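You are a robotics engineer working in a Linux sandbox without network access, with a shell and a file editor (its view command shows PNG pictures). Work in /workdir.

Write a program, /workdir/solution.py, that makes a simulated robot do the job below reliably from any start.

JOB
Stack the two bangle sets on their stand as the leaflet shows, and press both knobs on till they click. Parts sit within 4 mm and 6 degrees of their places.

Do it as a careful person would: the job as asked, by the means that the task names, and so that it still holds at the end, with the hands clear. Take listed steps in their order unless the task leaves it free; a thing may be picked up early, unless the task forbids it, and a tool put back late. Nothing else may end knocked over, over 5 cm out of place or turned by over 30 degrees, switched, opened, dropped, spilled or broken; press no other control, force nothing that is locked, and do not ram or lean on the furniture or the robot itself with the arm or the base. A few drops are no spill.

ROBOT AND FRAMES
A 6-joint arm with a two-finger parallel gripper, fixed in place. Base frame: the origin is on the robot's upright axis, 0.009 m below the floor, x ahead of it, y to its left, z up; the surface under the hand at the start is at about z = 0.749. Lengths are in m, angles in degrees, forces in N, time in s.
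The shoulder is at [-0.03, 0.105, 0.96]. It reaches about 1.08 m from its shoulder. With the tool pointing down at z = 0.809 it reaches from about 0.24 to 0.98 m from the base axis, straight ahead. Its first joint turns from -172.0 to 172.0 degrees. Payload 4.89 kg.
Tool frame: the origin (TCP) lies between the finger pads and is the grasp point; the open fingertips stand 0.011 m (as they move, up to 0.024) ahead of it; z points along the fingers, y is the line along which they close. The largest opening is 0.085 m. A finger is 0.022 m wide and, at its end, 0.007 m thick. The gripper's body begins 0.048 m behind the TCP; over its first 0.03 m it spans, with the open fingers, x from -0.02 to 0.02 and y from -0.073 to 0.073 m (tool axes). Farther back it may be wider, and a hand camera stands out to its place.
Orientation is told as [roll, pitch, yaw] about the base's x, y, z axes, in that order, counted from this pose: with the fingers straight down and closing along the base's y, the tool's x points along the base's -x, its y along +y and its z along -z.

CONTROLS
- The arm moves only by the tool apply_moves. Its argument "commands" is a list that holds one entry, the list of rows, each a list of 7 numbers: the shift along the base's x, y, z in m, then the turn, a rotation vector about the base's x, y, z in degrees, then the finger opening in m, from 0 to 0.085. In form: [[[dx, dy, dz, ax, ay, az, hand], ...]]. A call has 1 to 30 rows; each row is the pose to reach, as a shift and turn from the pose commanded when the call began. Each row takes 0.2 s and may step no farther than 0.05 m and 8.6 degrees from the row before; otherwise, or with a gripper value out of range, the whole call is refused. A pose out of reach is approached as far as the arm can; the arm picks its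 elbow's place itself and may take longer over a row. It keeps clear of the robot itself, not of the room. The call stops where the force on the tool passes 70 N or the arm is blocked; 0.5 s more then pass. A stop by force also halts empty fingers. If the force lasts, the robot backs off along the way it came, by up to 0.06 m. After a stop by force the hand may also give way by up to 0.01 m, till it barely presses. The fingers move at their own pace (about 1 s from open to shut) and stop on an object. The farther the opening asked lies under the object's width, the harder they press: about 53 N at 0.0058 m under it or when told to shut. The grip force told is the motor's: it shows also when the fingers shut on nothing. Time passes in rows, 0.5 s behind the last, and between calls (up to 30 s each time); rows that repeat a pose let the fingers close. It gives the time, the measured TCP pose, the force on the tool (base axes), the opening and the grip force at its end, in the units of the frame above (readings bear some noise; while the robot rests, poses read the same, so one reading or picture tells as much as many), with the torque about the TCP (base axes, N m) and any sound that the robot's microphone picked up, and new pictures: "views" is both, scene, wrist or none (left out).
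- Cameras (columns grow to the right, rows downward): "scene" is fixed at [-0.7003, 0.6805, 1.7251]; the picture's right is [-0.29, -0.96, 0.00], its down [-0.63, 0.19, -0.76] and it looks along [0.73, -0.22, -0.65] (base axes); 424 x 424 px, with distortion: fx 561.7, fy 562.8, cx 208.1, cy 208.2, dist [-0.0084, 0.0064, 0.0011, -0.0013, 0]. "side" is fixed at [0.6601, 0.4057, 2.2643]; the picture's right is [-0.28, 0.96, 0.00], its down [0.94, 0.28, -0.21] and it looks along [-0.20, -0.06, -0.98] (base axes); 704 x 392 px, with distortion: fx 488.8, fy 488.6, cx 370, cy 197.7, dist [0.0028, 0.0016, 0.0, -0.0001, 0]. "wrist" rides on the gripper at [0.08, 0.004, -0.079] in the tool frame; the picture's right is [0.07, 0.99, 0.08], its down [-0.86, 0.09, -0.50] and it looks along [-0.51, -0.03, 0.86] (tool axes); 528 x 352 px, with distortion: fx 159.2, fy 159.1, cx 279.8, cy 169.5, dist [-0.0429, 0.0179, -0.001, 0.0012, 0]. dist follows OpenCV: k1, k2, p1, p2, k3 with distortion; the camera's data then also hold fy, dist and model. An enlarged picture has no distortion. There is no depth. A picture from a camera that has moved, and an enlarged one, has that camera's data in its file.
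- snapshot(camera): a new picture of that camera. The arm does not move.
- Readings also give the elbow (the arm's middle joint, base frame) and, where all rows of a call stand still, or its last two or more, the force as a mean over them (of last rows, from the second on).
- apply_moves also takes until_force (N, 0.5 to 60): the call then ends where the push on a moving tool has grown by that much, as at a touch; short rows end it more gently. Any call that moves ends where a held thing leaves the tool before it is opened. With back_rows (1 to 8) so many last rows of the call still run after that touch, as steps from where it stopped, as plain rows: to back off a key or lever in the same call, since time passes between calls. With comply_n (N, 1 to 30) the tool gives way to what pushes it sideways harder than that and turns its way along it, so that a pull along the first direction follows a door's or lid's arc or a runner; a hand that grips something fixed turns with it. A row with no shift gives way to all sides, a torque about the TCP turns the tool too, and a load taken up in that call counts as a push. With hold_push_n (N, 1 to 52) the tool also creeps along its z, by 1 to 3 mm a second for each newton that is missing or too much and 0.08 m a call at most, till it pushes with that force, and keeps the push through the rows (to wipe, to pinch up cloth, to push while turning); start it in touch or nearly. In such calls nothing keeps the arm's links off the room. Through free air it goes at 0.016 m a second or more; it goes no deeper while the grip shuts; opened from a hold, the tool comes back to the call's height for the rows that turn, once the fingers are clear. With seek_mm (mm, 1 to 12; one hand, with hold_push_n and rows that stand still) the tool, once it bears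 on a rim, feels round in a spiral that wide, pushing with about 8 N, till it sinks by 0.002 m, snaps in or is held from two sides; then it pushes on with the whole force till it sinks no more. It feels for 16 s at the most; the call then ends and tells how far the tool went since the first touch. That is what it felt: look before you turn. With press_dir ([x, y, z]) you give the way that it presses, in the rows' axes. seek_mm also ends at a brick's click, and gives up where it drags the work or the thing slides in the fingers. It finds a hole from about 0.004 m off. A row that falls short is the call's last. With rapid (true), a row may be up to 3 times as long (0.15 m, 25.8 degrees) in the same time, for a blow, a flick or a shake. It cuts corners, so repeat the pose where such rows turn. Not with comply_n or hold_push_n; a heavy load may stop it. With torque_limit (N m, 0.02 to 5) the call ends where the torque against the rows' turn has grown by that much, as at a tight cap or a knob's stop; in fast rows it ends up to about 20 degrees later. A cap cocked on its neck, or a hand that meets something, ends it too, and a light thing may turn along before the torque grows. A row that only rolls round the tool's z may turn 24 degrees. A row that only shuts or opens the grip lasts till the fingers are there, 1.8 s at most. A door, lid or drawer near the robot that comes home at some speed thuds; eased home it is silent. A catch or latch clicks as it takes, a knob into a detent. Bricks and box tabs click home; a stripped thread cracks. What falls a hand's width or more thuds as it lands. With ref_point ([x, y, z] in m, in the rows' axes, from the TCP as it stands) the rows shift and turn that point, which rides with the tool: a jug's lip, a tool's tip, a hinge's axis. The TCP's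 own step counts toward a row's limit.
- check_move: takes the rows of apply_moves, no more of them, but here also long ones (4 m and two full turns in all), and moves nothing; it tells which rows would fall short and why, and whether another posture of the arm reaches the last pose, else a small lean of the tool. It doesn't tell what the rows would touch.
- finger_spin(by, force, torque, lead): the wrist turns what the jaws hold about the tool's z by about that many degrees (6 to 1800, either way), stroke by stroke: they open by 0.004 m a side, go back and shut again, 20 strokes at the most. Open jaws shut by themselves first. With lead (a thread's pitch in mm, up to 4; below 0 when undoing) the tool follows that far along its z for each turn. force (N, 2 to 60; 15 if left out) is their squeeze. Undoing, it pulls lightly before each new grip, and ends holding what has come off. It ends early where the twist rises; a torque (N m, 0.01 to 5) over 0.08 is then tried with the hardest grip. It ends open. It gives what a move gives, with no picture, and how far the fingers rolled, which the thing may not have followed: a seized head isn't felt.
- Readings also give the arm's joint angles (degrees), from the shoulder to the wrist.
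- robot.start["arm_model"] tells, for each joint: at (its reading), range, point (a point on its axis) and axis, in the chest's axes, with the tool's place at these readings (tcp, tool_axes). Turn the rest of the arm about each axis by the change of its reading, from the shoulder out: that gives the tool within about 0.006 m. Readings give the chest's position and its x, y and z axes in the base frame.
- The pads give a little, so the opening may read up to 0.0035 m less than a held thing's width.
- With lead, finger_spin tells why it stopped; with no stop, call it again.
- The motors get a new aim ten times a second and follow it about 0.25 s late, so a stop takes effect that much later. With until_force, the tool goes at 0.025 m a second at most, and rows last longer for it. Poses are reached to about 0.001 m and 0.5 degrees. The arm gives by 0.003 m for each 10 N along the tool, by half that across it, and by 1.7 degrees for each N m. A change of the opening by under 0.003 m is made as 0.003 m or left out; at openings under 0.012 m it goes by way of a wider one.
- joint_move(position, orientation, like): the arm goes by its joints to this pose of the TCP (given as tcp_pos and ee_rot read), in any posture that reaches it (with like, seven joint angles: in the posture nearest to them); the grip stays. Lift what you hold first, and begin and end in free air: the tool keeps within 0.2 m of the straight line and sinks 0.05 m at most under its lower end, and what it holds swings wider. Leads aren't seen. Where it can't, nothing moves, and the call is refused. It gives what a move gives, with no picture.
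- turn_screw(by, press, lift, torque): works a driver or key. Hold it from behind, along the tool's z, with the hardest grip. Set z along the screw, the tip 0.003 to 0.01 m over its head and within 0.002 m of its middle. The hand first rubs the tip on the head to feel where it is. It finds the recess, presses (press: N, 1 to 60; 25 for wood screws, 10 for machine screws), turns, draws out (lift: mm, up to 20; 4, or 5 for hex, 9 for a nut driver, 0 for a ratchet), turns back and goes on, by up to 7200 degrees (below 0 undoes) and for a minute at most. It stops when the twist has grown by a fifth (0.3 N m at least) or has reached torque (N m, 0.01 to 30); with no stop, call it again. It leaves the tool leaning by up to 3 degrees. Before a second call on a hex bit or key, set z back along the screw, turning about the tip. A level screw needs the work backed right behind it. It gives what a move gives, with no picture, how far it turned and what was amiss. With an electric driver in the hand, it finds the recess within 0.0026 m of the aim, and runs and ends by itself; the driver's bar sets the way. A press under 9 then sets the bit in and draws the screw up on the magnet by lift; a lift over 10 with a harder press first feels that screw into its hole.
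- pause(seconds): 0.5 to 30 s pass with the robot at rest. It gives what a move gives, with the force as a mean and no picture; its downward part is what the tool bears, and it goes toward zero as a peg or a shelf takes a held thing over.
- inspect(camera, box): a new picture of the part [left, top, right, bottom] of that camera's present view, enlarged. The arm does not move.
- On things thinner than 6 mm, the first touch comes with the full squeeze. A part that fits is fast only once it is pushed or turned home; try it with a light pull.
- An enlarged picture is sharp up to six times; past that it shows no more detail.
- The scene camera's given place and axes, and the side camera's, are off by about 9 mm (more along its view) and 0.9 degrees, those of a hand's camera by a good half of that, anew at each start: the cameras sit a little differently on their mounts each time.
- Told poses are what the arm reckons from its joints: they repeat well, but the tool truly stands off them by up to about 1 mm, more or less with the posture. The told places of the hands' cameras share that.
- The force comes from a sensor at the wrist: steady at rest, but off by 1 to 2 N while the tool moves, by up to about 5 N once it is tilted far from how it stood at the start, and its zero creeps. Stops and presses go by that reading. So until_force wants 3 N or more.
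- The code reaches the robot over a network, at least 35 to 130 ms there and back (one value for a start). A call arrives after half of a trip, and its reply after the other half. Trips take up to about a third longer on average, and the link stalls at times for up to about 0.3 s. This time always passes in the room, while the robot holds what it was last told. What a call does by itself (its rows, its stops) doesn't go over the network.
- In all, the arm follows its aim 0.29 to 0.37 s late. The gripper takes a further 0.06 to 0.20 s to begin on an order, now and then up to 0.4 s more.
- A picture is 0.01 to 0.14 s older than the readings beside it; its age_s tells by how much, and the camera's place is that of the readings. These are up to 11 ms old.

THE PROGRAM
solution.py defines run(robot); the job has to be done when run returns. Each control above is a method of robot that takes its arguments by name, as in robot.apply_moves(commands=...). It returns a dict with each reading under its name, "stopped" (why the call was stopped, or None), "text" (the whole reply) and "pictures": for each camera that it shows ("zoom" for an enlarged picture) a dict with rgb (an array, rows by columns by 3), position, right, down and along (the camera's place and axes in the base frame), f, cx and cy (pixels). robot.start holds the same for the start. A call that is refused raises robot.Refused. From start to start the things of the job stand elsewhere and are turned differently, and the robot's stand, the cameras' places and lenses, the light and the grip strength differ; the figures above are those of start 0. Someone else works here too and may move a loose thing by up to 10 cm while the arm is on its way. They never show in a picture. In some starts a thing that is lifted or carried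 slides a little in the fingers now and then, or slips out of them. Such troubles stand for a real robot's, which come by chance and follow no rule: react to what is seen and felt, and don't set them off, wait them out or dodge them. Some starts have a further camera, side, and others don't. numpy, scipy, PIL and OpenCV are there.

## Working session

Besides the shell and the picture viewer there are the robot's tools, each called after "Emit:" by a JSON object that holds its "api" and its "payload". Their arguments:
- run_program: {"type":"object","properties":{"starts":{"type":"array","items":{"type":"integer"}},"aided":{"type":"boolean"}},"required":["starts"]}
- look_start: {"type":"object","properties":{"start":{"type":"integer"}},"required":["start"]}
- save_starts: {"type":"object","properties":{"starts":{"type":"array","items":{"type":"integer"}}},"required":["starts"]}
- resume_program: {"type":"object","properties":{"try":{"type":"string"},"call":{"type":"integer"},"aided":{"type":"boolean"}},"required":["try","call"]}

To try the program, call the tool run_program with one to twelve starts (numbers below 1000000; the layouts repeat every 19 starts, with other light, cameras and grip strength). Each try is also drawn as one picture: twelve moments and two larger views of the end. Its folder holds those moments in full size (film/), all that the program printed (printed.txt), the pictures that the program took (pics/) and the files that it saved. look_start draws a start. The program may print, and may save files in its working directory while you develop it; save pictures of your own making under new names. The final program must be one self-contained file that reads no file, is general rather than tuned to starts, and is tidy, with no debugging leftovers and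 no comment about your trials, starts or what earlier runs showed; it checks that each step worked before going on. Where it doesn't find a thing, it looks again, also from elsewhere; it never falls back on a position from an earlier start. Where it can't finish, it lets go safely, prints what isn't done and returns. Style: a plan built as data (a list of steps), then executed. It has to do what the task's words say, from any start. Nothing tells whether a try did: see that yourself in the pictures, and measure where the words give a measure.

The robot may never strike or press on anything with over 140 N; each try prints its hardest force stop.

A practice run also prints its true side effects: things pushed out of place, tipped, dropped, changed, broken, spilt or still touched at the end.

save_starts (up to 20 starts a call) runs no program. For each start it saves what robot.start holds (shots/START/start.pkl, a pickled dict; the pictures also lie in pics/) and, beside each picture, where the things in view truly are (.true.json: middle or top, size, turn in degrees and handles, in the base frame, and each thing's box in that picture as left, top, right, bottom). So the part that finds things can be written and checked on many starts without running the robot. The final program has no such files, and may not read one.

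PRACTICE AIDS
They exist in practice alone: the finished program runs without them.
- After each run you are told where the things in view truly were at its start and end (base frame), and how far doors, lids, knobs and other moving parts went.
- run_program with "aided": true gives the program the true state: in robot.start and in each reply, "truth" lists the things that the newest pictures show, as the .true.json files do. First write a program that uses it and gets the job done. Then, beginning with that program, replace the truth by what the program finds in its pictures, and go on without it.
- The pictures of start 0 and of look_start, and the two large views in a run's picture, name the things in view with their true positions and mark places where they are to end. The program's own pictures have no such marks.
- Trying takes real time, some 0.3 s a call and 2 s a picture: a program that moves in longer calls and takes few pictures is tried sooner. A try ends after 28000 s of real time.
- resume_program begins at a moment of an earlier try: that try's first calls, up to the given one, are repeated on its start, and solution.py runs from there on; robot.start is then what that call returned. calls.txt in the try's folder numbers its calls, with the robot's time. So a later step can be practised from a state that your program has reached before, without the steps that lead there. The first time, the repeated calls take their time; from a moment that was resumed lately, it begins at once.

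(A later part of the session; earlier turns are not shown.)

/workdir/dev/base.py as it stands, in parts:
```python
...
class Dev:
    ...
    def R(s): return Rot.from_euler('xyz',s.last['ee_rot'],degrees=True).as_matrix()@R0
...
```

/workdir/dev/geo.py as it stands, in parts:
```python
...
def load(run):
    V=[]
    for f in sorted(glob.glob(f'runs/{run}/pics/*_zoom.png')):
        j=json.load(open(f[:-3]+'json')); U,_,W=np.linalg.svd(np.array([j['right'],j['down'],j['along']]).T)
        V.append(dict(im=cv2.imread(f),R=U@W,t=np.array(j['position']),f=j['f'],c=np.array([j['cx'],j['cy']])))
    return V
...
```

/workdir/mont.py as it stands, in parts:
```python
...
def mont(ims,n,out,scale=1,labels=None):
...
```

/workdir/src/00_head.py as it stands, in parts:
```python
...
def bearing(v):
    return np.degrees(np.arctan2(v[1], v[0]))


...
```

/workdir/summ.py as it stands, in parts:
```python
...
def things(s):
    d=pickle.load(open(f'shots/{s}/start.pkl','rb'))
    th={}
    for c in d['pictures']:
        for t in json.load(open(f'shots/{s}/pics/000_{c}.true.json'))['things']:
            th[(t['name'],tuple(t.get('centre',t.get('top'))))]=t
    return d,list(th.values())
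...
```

View /workdir/start0/pics/000_scene.png

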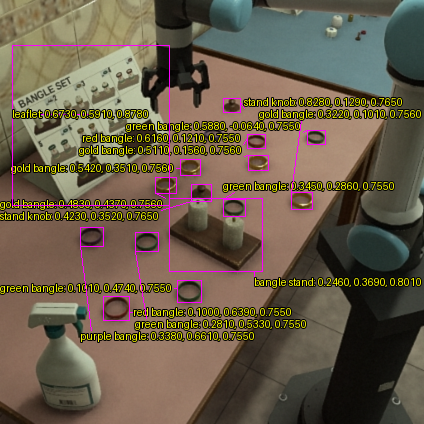

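```bash
cd /workdir && cat summ.py mont.py dev/geo.py; for f in dev/t5.py dev/t6.py dev/t7.py dev/t8.py; do echo "## $f"; cat $f; done; python3 -c "
from summ import things
import pprint
s,T=things(6)
pprint.pprint({k:v for k,v in s.items() if k not in ('pictures','text')},width=170,compact=True)
for t in T: print(t)
print(s['pictures']['wrist'].keys())
"
```

```text
import json,pickle,numpy as np,os
def things(s):
    d=pickle.load(open(f'shots/{s}/start.pkl','rb'))
    th={}
    for c in d['pictures']:
        for t in json.load(open(f'shots/{s}/pics/000_{c}.true.json'))['things']:
            th[(t['name'],tuple(t.get('centre',t.get('top'))))]=t
    return d,list(th.values())
if __name__=='__main__':
  for s in range(40):
    d,th=things(s)
    parts=[t for t in th if t['name'].split()[0] in('gold','green','red','stand')]
    ax=np.array(d['arm_model']['point'][0][:2])
    r=[np.linalg.norm(np.array(t['centre'][:2])-ax) for t in parts]
    P=np.array([t['centre'][:2] for t in parts])
    D=np.linalg.norm(P[:,None]-P[None],axis=2)+np.eye(len(P))
    st=th[0]
    print(s,''.join({'gold':'Y','green':'G','red':'R','stand':'K'}[t['name'].split()[0]] for t in parts),len(d['pictures']),ax,d['chest position'],'r %.2f %.2f'%(min(r),max(r)),'stand r %.2f'%np.linalg.norm(np.array(st['centre'][:2])-ax),'mind %.3f'%D.min(),'tilt',max(t['tilt'] for t in th),st['size'][0],d['joint angles'],[(t['name'],t['size']) for t in th if 'bangle' not in t['name'] and 'knob' not in t['name']])
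import sys,cv2,numpy as np
def mont(ims,n,out,scale=1,labels=None):
    ims=[cv2.resize(i,None,fx=scale,fy=scale,interpolation=cv2.INTER_AREA if scale<1 else cv2.INTER_CUBIC) for i in ims]
    H=max(i.shape[0] for i in ims);W=max(i.shape[1] for i in ims)
    R=(len(ims)+n-1)//n
    c=np.zeros((R*H,n*W,3),np.uint8)
    for k,i in enumerate(ims):
        y,x=k//n*H,k%n*W
        c[y:y+i.shape[0],x:x+i.shape[1]]=i
        if labels: cv2.putText(c,labels[k],(x+3,y+12),0,0.42,(0,255,255),1)
    cv2.imwrite(out,c)
if __name__=='__main__':
    fs=sys.argv[3:]
    mont([cv2.imread(f) for f in fs],int(sys.argv[1]),'/tmp/m.png',float(sys.argv[2]),[f.replace('runs/','').replace('pics/','').replace('.png','') for f in fs])
import numpy as np, cv2, json, glob, sys
sys.path.insert(0,'/workdir')
from mont import mont
from summ import things
from scipy.spatial.transform import Rotation as Rot
from scipy.optimize import least_squares
np.set_printoptions(precision=4,suppress=True,linewidth=160)
def load(run):
    V=[]
    for f in sorted(glob.glob(f'runs/{run}/pics/*_zoom.png')):
        j=json.load(open(f[:-3]+'json')); U,_,W=np.linalg.svd(np.array([j['right'],j['down'],j['along']]).T)
        V.append(dict(im=cv2.imread(f),R=U@W,t=np.array(j['position']),f=j['f'],c=np.array([j['cx'],j['cy']])))
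    return V
def pose(v,h): return v['R']@Rot.from_rotvec(h[3:6]).as_matrix(), v['t']+v['R']@h[:3]
def proj(v,P,h=np.zeros(6)):
    R,t=pose(v,h); q=(np.asarray(P)-t)@R
    return q[...,:2]/q[...,2:]*v['f']+v['c']-0.5
def solve(run,s):
    V=load(run); d,T=things(s); st=T[0]; sc=st['size'][0]/0.22; a=np.radians(st['yaw']); z0,z1=st['foot_top_z']
    P=np.array([[st['centre'][0]+k*0.055*sc*np.cos(a),st['centre'][1]+k*0.055*sc*np.sin(a),z1-0.005] for k in(-1,1)])
    obs=[]
    for i,v in enumerate(V[:10]):
        im=cv2.GaussianBlur(v['im'].astype(np.float32),(0,0),0.7); m=(im[...,0]/(im[...,1]+1)<0.62).astype(np.uint8)
        cs,_=cv2.findContours(m,cv2.RETR_LIST,cv2.CHAIN_APPROX_NONE)
        for k in range(2):
            u=proj(v,P[k])
            for c in cs:
                M=cv2.moments(cv2.convexHull(c))
                if 100<M['m00']<900:
                    q=np.array([M['m10'],M['m01']])/M['m00']
                    if np.linalg.norm(q-u)<30: obs.append((i,k,q))
    def res(x): return np.concatenate([proj(V[i],x[6+3*k:9+3*k],x[:6])-q for i,k,q in obs])
    r=least_squares(res,np.r_[np.zeros(6),P.ravel()],x_scale=1e-3)
    Q=r.x[6:].reshape(2,3)
    print(len(obs),'rms',r.fun.std(),'h',r.x[:3],np.degrees(r.x[3:6]),'\n',Q,Q.mean(0),st['centre'],z0,z1,'spacing/sc',np.linalg.norm(Q[0]-Q[1])/sc)
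    return V,T,r.x[:6],Q,sc,z0
if __name__=='__main__':
  for run,s in(('005_start2',2),('005_start11',11)):
    V,T,h,Q,sc,z0=solve(run,s)
  # side elevation: warp to the vertical plane through the axis, 8 px per nominal mm
  def elev(v,c,zr,k=8):
    R,t=pose(v,h); d=(t-np.r_[c[:2],0])[:2]; d/=np.linalg.norm(d); e=np.array([-d[1],d[0],0])
    xs=np.arange(-35,35,1/k); zs=np.arange(zr[1],zr[0],-1/k)
    P=np.r_[c[:2],z0]+xs[None,:,None]*e*sc/1e3+zs[:,None,None]*np.array([0,0,1])*sc/1e3
    u=proj(v,P,h).astype(np.float32); im=cv2.remap(v['im'],u[...,0],u[...,1],cv2.INTER_CUBIC)
    return im
  def over(v,c,prof,k=3):
    u=proj(v,np.r_[c[:2],z0+np.mean([p[1] for p in prof])*sc/1e3],h)
    im=cv2.resize(v['im'],None,fx=k,fy=k,interpolation=cv2.INTER_CUBIC)
    A=np.linspace(0,2*np.pi,48,endpoint=False); allp=[]
    for r,z in prof:
        P=np.r_[c[:2],z0]+np.c_[r*np.cos(A),r*np.sin(A),z+0*A]*sc/1e3
        for q in (proj(v,P,h)+0.5)*k-0.5: cv2.circle(im,tuple(np.round(q).astype(int)),1,(255,255,0),-1); allp.append(q)
    allp=np.array(allp); a=np.maximum(allp.min(0)-25,0).astype(int); b=(allp.max(0)+25).astype(int)
    return im[a[1]:b[1],a[0]:b[0]]
  post=[(24,20),(24,92),(20,100),(4,100),(4,109),(3,110)]
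  ims=[over(V[9],Q[0],post),over(V[6],Q[0],post),over(V[5],Q[0],post),over(V[5],Q[1],post)]
  mont(ims,4,'/tmp/m.png')
## dev/t5.py
from lib import *
def smooth_regions(view):
    t=cv2.GaussianBlur(view.tones,(0,0),0.8)*np.float32([0.5,1,1])
    g=np.sqrt(sum((np.gradient(t,axis=k)**2).sum(2) for k in(0,1)))
    return g
ims=[]
for s in range(10):
    D=pickle.load(open(f'runs/007_start{s}/data.pkl','rb'))
    for i in (1,8):
        v=View(D[i]['pic'],np.zeros(6)); g=smooth_regions(v)
        im=v.rgb[...,::-1].copy(); im[g>0.009]=(0,255,255); im[g>0.014]=(0,0,255); im[g>0.02]=(255,0,0); ims.append(im)
mont(ims,4,'/tmp/m2.png',0.8)
## dev/t6.py
from lib import *
R=[]
for s in range(10):
    D=pickle.load(open(f'runs/007_start{s}/data.pkl','rb')); d,T=things(s)
    mount,P,sc,z0=calib(D,T[0])
    TT={(t['name'],tuple(np.round(t['centre'],2))):t for o in D for t in o['truth'] if t['name'].endswith(('bangle','knob'))}.values()
    v=View([o for o in D if o['tag']=='cal'][1]['pic'],mount)
    white=np.median(np.vstack([tones_round(v,Body('pin',p-UP*0.005*sc,sc),14,(0,)) for p in P]),0)[1:]
    print(s,white)
    for i,o in enumerate(D):
        v=View(o['pic'],mount); C=round_things(v,z0,sc); hit=set()
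        for c in C:
            t=min(TT,key=lambda t:apart(t['centre'],c)); e=apart(t['centre'],c); name=t['name'] if e<0.012 else 'none'
            if e<0.012: hit.add(id(t))
            F={k:fit_outline([v],lambda x:Body(k,at_height(x,z0),sc),c[:2],[0.006,0.006]) for k in('gold','red','knob')}
            k={'gold bangle':'gold','stand knob':'knob'}.get(name,'red'); b=Body(k,at_height(F[k][0],z0),sc)
            R.append(dict(s=s,i=i,name=name,e=e,e2=apart(F[k][0],t['centre']),m=[F[k][1] for k in F],tint=wall_tint(v,b,white),white=white,inner=np.median(tones_round(v,b,17,(7,)),0)-np.median(tones_round(v,b,45,(3,)),0),it=np.median(tones_round(v,b,17,(7,)),0)[1:]-white,inside=v.shows(v.project(c+np.array([[.03,0,0],[-.03,0,0],[0,.03,0],[0,-.03,0]])),4).all()))
        for t in TT:
            if not any(apart(t['centre'],c)<0.012 for c in C) and v.shows(v.project(np.array(t['centre'])),25): print('  miss',i,t['name'],v.project(np.array(t['centre'])).round())
pickle.dump(R,open('/tmp/R.pkl','wb'))
## dev/t7.py
from lib import *
R=pickle.load(open('/tmp/R.pkl','rb')); np.set_printoptions(precision=2)
pc=lambda a:np.percentile(a,[0,5,50,95,100])
for n in sorted({r['name'] for r in R}):
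    Q=[r for r in R if r['name']==n and r['inside']]
    print(n,len(Q),'e',pc([r['e']*1e3 for r in Q]),'e2',pc([r['e2']*1e3 for r in Q]))
    print('   m',*[pc([r['m'][k] for r in Q]) for k in range(3)])
    h0=HUES.get(n.split()[0],0)
    print('   hue',pc([h0+wrap(bearing(r['tint'])-h0) for r in Q]),'depth',pc([np.linalg.norm(r['tint']) for r in Q]))
    print('   inner',*[pc([r['inner'][k] for r in Q]) for k in range(3)],' it',*[pc([r['it'][k] for r in Q]) for k in range(2)])
## dev/t8.py
from lib import *
V=loadpics('002_start0',np.zeros(6))
C=[np.array([(186,490),(492,288),(372,16),(21,183)])/1.2-0.1,(np.array([(1430,24),(937,197),(1000,435),(1599,216)])-[845,0])/1.2]
ims=[]
for v,c in zip(V,C):
    def corners(x):
        u=heading(x[2]); w=np.cross(UP,u)*np.cos(x[5])+UP*np.sin(x[5]); o=np.r_[x[:2],0.75]
        return np.array([o-u*x[3]/2,o+u*x[3]/2,o+u*x[3]/2+w*x[4],o-u*x[3]/2+w*x[4]])
    r=least_squares(lambda x:(v.project(corners(x))-c).ravel(),[0.6,0.53,-55,0.41,0.29,1.08]); print(r.x,r.x[4]/r.x[3],np.degrees(r.x[5]),r.fun.std())
    H=cv2.getPerspectiveTransform(np.float32(c),np.float32([(0,707),(1000,707),(1000,0),(0,0)]))
    im=cv2.warpPerspective(v.rgb[...,::-1].copy(),H,(1000,707),flags=cv2.INTER_CUBIC); ims.append(im)
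mont(ims,1,'/tmp/m.png',1)
{'arm_model': {'at': [8.27, 0.32, 0.0, 100.76, 101.03, 90.0, 8.37],
               'axis': [[0.0, 0.0, 1.0], [-0.1439, 0.9896, 0.0], [0.0, 0.0, 0.0], [-0.1439, 0.9896, 0.0], [0.1439, -0.9896, 0.0], [-0.9896, -0.1439, 0.001],
                        [-0.001, -0.0001, -1.0]],
               'point': [[0.06, 0.0, 0.0], [0.0401, 0.1366, 0.0], [0.0401, 0.1366, 0.0], [0.0613, 0.0073, 0.425], [0.442, 0.0626, 0.3497], [0.4238, 0.1883, 0.3497],
                         [0.5226, 0.2027, 0.2496]],
               'range': [[-170.0, 170.0], [-95.0, 112.0], [0.0, 0.0], [2.0, 164.0], [-66.0, 273.0], [-170.0, 170.0], [-175.0, 175.0]],
               'slides': [False, False, False, False, False, False, False],
               'tcp': [0.5225, 0.2027, 0.1075],
               'tool_axes': [[-1.0, 0.0018, 0.001], [0.0018, 1.0, -0.0001], [-0.001, -0.0001, -1.0]]},
 'chest axes': [[1.0, -0.0004, 0.0], [0.0004, 1.0, 0.0], [0.0, 0.0, 1.0]],
 'chest position': [0.0001, -0.0, 0.9599],
 'ee_rot': [0.0, 0.1, -0.1],
 'elbow': [0.0611, 0.0071, 1.385],
 'grasp_force': 0.0,
 'joint angles': [8.3, 0.3, 0.0, 100.8, 101.0, 90.0, 8.4],
 'moment': [0.0, 0.0, 0.0],
 'opening': 0.0853,
 'stopped': None,
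 't': 0.0,
 'tcp_pos': [0.5227, 0.2023, 1.0676],
 'wrist_force': [0.0, 0.0, 0.0]}
{'name': 'bangle stand', 'centre': [0.57, 0.351, 0.795], 'size': [0.226, 0.113, 0.113], 'yaw': -60.0, 'tilt': 0, 'foot_top_z': [0.739, 0.852], 'box': [330, 142, 430, 209]}
{'name': 'gold bangle', 'centre': [0.387, 0.496, 0.747], 'size': [0.061, 0.061, 0.016], 'yaw': 126.0, 'tilt': 0, 'foot_top_z': [0.739, 0.755], 'box': [275, 166, 300, 191]}
{'name': 'gold bangle', 'centre': [0.722, 0.046, 0.747], 'size': [0.061, 0.061, 0.016], 'yaw': -14.0, 'tilt': 0, 'foot_top_z': [0.739, 0.755], 'box': [491, 223, 517, 247]}
{'name': 'green bangle', 'centre': [0.642, 0.464, 0.746], 'size': [0.061, 0.061, 0.013], 'yaw': 119.0, 'tilt': 0, 'foot_top_z': [0.739, 0.752], 'box': [362, 116, 386, 140]}
{'name': 'green bangle', 'centre': [0.33, 0.701, 0.746], 'size': [0.061, 0.061, 0.013], 'yaw': -139.0, 'tilt': 0, 'foot_top_z': [0.739, 0.752], 'box': [210, 119, 235, 143]}
{'name': 'red bangle', 'centre': [0.733, 0.292, 0.746], 'size': [0.061, 0.061, 0.013], 'yaw': -55.0, 'tilt': 0, 'foot_top_z': [0.739, 0.752], 'box': [432, 145, 456, 169]}
{'name': 'red bangle', 'centre': [0.488, 0.255, 0.746], 'size': [0.061, 0.061, 0.013], 'yaw': 93.0, 'tilt': 0, 'foot_top_z': [0.739, 0.752], 'box': [366, 216, 390, 240]}
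{'name': 'green bangle', 'centre': [0.613, 0.733, 0.746], 'size': [0.061, 0.061, 0.013], 'yaw': 72.0, 'tilt': 0, 'foot_top_z': [0.739, 0.752], 'box': [290, 45, 313, 69]}
{'name': 'green bangle', 'centre': [0.787, 0.123, 0.746], 'size': [0.061, 0.061, 0.013], 'yaw': -168.0, 'tilt': 0, 'foot_top_z': [0.739, 0.752], 'box': [491, 183, 516, 207]}
{'name': 'gold bangle', 'centre': [0.495, 0.573, 0.747], 'size': [0.061, 0.061, 0.016], 'yaw': 15.0, 'tilt': 0, 'foot_top_z': [0.739, 0.755], 'box': [291, 118, 315, 142]}
{'name': 'gold bangle', 'centre': [0.313, 0.585, 0.747], 'size': [0.061, 0.061, 0.016], 'yaw': -83.0, 'tilt': 0, 'foot_top_z': [0.739, 0.755], 'box': [230, 158, 256, 182]}
{'name': 'stand knob', 'centre': [0.225, 0.457, 0.757], 'size': [0.058, 0.058, 0.036], 'yaw': -9.0, 'tilt': 0, 'foot_top_z': [0.739, 0.775], 'box': [235, 219, 258, 243]}
{'name': 'stand knob', 'centre': [0.658, 0.138, 0.757], 'size': [0.058, 0.058, 0.036], 'yaw': 157.0, 'tilt': 0, 'foot_top_z': [0.739, 0.775]}
{'name': 'spray bottle', 'centre': [0.508, 0.041, 0.874], 'size': [0.111, 0.058, 0.27], 'yaw': 173.0, 'tilt': 0, 'foot_top_z': [0.739, 1.009], 'box': [434, 275, 491, 315]}
dict_keys(['position', 'right', 'down', 'along', 'f', 'cx', 'cy', 'fy', 'dist', 'model', 'age_s', 'rgb'])
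```

```bash
cd /workdir && cat > dev/t9.py <<'E'
from lib import *
ims=[];L=[]
for s in (6,9):
    D=pickle.load(open(f'runs/007_start{s}/data.pkl','rb'))
    for i,o in enumerate(D[:12]): ims.append(o['pic']['rgb'][...,::-1].copy()); L.append(f'{s}:{i}')
mont(ims,6,'/tmp/m.png',0.55,L)
E
python3 dev/t9.py; python3 summ.py | head -19 | cut -c1-400
```

```text
0 YYGGRRGGYYKK 3 [0.06 0.  ] [-0.0, 0.0, 0.96] r 0.28 0.78 stand r 0.41 mind 0.102 tilt 0 0.21 [40.7, 2.6, 0.0, 96.3, 98.9, 90.0, 40.7] [('leaflet', [0.41, 0.188, 0.259])]
1 YYGGRRGGYYKK 3 [0.06 0.  ] [-0.0, -0.0002, 0.9599] r 0.35 0.81 stand r 0.57 mind 0.082 tilt 0 0.208 [40.9, -5.2, 0.0, 105.9, 100.7, 90.0, 40.9] []
2 YYGGRRGGYYKK 3 [0.06 0.  ] [-0.0001, -0.0002, 0.96] r 0.35 0.76 stand r 0.52 mind 0.108 tilt 0 0.23 [-11.5, 0.3, 0.0, 103.9, 104.2, 90.0, -11.5] []
3 YYGGRRGGYYKK 3 [0.06 0.  ] [-0.0001, -0.0002, 0.9601] r 0.40 0.88 stand r 0.53 mind 0.111 tilt 0 0.226 [-71.9, -6.7, 0.0, 108.5, 101.9, 90.0, -72.0] []
4 YYGGRRGGYYKK 3 [0.06 0.  ] [0.0, 0.0001, 0.9598] r 0.35 0.84 stand r 0.60 mind 0.102 tilt 0 0.217 [84.5, 1.8, 0.0, 92.7, 94.5, 90.0, 84.5] []
5 YYGGRRGGYYKK 3 [0.06 0.  ] [-0.0, -0.0, 0.9599] r 0.47 0.90 stand r 0.59 mind 0.103 tilt 0 0.22 [58.0, 18.3, 0.0, 89.0, 107.3, 90.0, 58.1] [('leaflet', [0.399, 0.183, 0.252])]
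6 YYGGRRGGYYKK 3 [0.06 0.  ] [0.0001, -0.0, 0.9599] r 0.49 0.92 stand r 0.62 mind 0.101 tilt 0 0.226 [8.3, 0.3, 0.0, 100.8, 101.0, 90.0, 8.4] [('spray bottle', [0.111, 0.058, 0.27])]
7 YYGGRRGGYYKK 3 [0.06 0.  ] [0.0001, -0.0001, 0.9599] r 0.38 0.71 stand r 0.44 mind 0.091 tilt 0 0.224 [26.4, -8.7, 0.0, 117.5, 108.8, 90.1, 26.3] [('cotton bud pot', [0.074, 0.074, 0.095])]
8 YYGGRRGGYYKK 3 [0.06 0.  ] [0.0002, 0.0001, 0.9601] r 0.38 0.86 stand r 0.60 mind 0.085 tilt 0 0.217 [-1.7, 6.7, 0.0, 94.7, 101.4, 90.0, -1.7] [('toilet roll', [0.112, 0.112, 0.098])]
9 YYGGRRGGYYKK 3 [0.06 0.  ] [0.0001, -0.0001, 0.9599] r 0.44 0.97 stand r 0.62 mind 0.098 tilt 0 0.223 [85.0, 12.2, 0.0, 82.5, 94.8, 90.0, 85.0] []
10 YYGGRRGGYYKK 3 [0.06 0.  ] [-0.0001, 0.0001, 0.96] r 0.41 0.89 stand r 0.72 mind 0.085 tilt 0 0.204 [58.3, 14.5, 0.0, 95.1, 109.6, 90.0, 58.4] []
11 YYGGRRGGYYKK 3 [0.06 0.  ] [0.0, 0.0001, 0.9601] r 0.45 0.83 stand r 0.57 mind 0.078 tilt 0 0.222 [-13.8, -5.2, 0.0, 102.8, 97.7, 89.9, -13.7] []
12 YYGGRRGGYYKK 3 [0.06 0.  ] [-0.0001, -0.0, 0.96] r 0.47 0.77 stand r 0.44 mind 0.089 tilt 0 0.204 [23.9, -4.5, 0.0, 104.9, 100.4, 90.0, 23.9] [('face wash tube', [0.074, 0.051, 0.187])]
13 YYGGRRGGYYKK 3 [0.06 0.  ] [0.0001, 0.0001, 0.96] r 0.57 1.02 stand r 0.74 mind 0.110 tilt 0 0.211 [17.9, 3.7, 0.0, 107.0, 110.7, 90.0, 17.8] []
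14 YYGGRRGGYYKK 3 [0.06 0.  ] [-0.0, 0.0001, 0.9601] r 0.40 0.86 stand r 0.54 mind 0.102 tilt 0 0.235 [-0.2, 9.2, 0.0, 92.8, 102.0, 90.1, -0.1] [('face wash tube', [0.074, 0.051, 0.187])]
15 YYGGRRGGYYKK 3 [0.06 0.  ] [0.0001, -0.0002, 0.96] r 0.34 0.80 stand r 0.56 mind 0.076 tilt 0 0.212 [-11.0, -8.7, 0.0, 104.2, 95.6, 90.0, -10.9] []
16 YYGGRRGGYYKK 3 [0.06 0.  ] [0.0002, -0.0001, 0.96] r 0.44 0.96 stand r 0.52 mind 0.093 tilt 0 0.229 [31.8, 2.5, 0.0, 101.8, 104.3, 90.0, 31.8] []
17 YYGGRRGGYYKK 3 [0.06 0.  ] [-0.0001, -0.0002, 0.9602] r 0.39 0.97 stand r 0.53 mind 0.138 tilt 0 0.212 [43.5, -8.5, 0.0, 118.5, 109.9, 90.0, 43.5] []
18 YYGGRRGGYYKK 3 [0.06 0.  ] [-0.0002, 0.0001, 0.9601] r 0.37 0.84 stand r 0.40 mind 0.107 tilt 0 0.232 [1.0, -9.7, 0.0, 105.1, 95.3, 90.0, 1.0] [('toilet roll', [0.112, 0.112, 0.098])]
```

View /tmp/m.png

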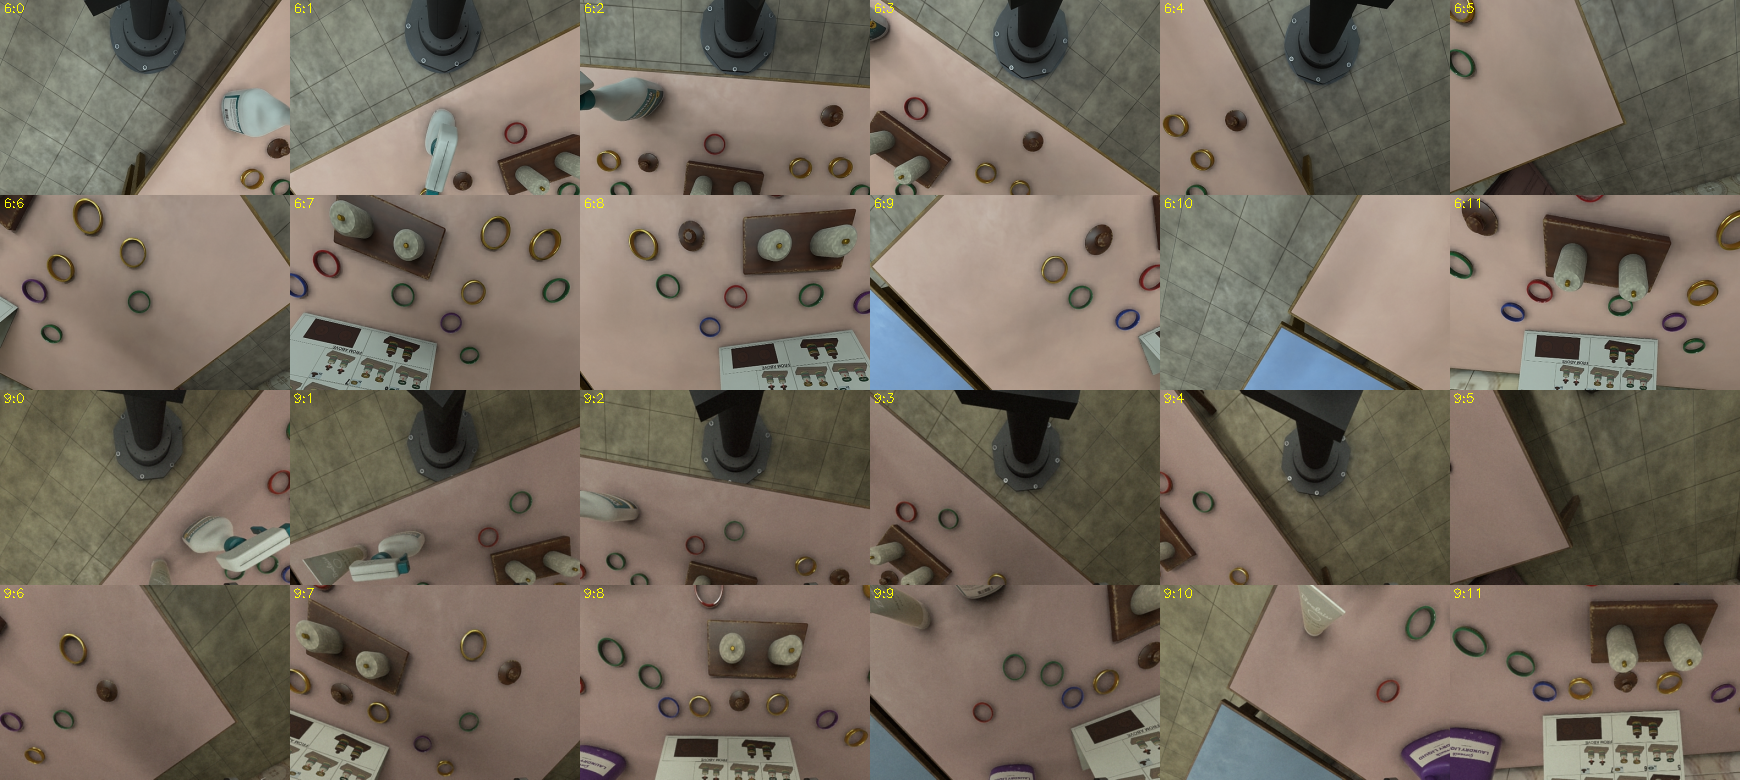

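```bash
cd /workdir && cat > dev/t9.py <<'E'
from lib import *
for s in range(0,40):
    d,T=things(s); w=d['pictures']['wrist']; R=Rotation.from_euler('xyz',d['ee_rot'],degrees=True).as_matrix()*[-1,1,-1]
    A=R.T@np.array([w['right'],w['down'],w['along']]).T; t=R.T@(w['position']-np.array(d['tcp_pos']))
    tip=(np.array([0.011,0.0425,0.011])-t)@A
    p=d['pictures']['scene']; c=p['position']+p['along']*(0.745-p['position'][2])/p['along'][2]
    if s<24: print(s,t.round(3),'pitch %.0f side %.0f roll %.0f'%(np.degrees(np.arctan2(-A[0,2],A[2,2])),np.degrees(np.arcsin(A[1,2])),np.degrees(np.arcsin(A[1,1]))),'f %.0f'%w['f'],'tip',(tip[:2]/tip[2]).round(2),'top %.2f'%(-w['cy']/w['f']),'a0 %.0f'%bearing(c-[.06,0,0]),np.round(d['tcp_pos'],2))
E
python3 dev/t9.py; python3 mont.py 5 0.62 $(ls runs/006_start11/pics/*zoom.png | sed -n '1,5p;6,10p;26,35p')
```

```text
0 [ 0.081  0.004 -0.08 ] pitch 30 side -2 roll 5 f 159 tip [0.36 0.16] top -1.06 a0 47 [0.36 0.43 1.08]
1 [ 0.084 -0.001 -0.075] pitch 29 side 3 roll -6 f 216 tip [0.35 0.16] top -0.82 a0 48 [0.31 0.39 1.07]
2 [ 0.08  -0.001 -0.079] pitch 27 side -0 roll 5 f 149 tip [0.38 0.23] top -1.14 a0 45 [0.56 0.04 1.05]
3 [ 0.081 -0.006 -0.074] pitch 30 side -4 roll -5 f 164 tip [0.55 0.13] top -1.01 a0 -19 [ 0.32 -0.37  1.06]
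4 [ 0.082 -0.003 -0.078] pitch 28 side -2 roll 1 f 154 tip [0.44 0.2 ] top -1.07 a0 70 [-0.02  0.51  1.11]
5 [ 0.083  0.004 -0.079] pitch 29 side -1 roll 4 f 152 tip [0.35 0.21] top -1.15 a0 56 [0.27 0.59 1.  ]
6 [ 0.087 -0.    -0.081] pitch 23 side 1 roll 6 f 256 tip [0.32 0.32] top -0.69 a0 33 [0.52 0.2  1.07]
7 [ 0.082  0.001 -0.076] pitch 26 side 2 roll -2 f 154 tip [0.35 0.22] top -1.11 a0 68 [0.36 0.3  1.01]
8 [ 0.084  0.003 -0.08 ] pitch 22 side 4 roll 0 f 200 tip [0.28 0.29] top -0.90 a0 24 [0.6  0.12 1.06]
9 [ 0.079 -0.003 -0.081] pitch 25 side -4 roll -6 f 137 tip [0.51 0.16] top -1.31 a0 75 [-0.02  0.59  1.1 ]
10 [ 0.08  -0.005 -0.075] pitch 26 side 4 roll 5 f 243 tip [0.35 0.25] top -0.75 a0 46 [0.25 0.56 1.  ]
11 [ 0.084  0.001 -0.075] pitch 25 side 1 roll 1 f 144 tip [0.36 0.27] top -1.25 a0 47 [0.53 0.02 1.09]
12 [ 0.081 -0.006 -0.075] pitch 26 side -3 roll 2 f 188 tip [0.5  0.27] top -0.96 a0 25 [0.42 0.31 1.07]
13 [ 0.081  0.003 -0.075] pitch 23 side 1 roll -0 f 154 tip [0.35 0.28] top -1.18 a0 21 [0.49 0.28 1.  ]
14 [ 0.079  0.004 -0.077] pitch 28 side -3 roll 6 f 143 tip [0.4  0.22] top -1.23 a0 49 [0.61 0.13 1.06]
15 [ 0.077  0.001 -0.078] pitch 21 side 2 roll -3 f 158 tip [0.37 0.26] top -1.06 a0 24 [0.5  0.05 1.1 ]
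16 [ 0.081 -0.002 -0.081] pitch 30 side 1 roll 4 f 140 tip [0.36 0.14] top -1.25 a0 42 [0.41 0.38 1.05]
17 [ 0.075 -0.001 -0.076] pitch 29 side 3 roll -2 f 179 tip [0.34 0.11] top -0.92 a0 45 [0.26 0.38 1.  ]
18 [ 0.077  0.002 -0.079] pitch 21 side 1 roll 3 f 153 tip [0.34 0.29] top -1.18 a0 37 [0.48 0.14 1.1 ]
19 [ 0.079  0.005 -0.078] pitch 26 side -3 roll 1 f 180 tip [0.4  0.21] top -0.96 a0 44 [0.54 0.18 1.08]
20 [ 0.083  0.006 -0.081] pitch 21 side -1 roll 4 f 154 tip [0.33 0.34] top -1.15 a0 31 [0.35 0.35 1.02]
21 [ 0.083  0.001 -0.081] pitch 27 side -0 roll -1 f 157 tip [0.37 0.18] top -1.15 a0 45 [0.55 0.12 1.02]
22 [ 0.086  0.005 -0.08 ] pitch 26 side 4 roll 3 f 155 tip [0.24 0.26] top -1.16 a0 -24 [0.53 0.18 1.1 ]
23 [ 0.087  0.005 -0.082] pitch 21 side -3 roll 1 f 144 tip [0.38 0.35] top -1.21 a0 66 [0.36 0.43 1.03]
```

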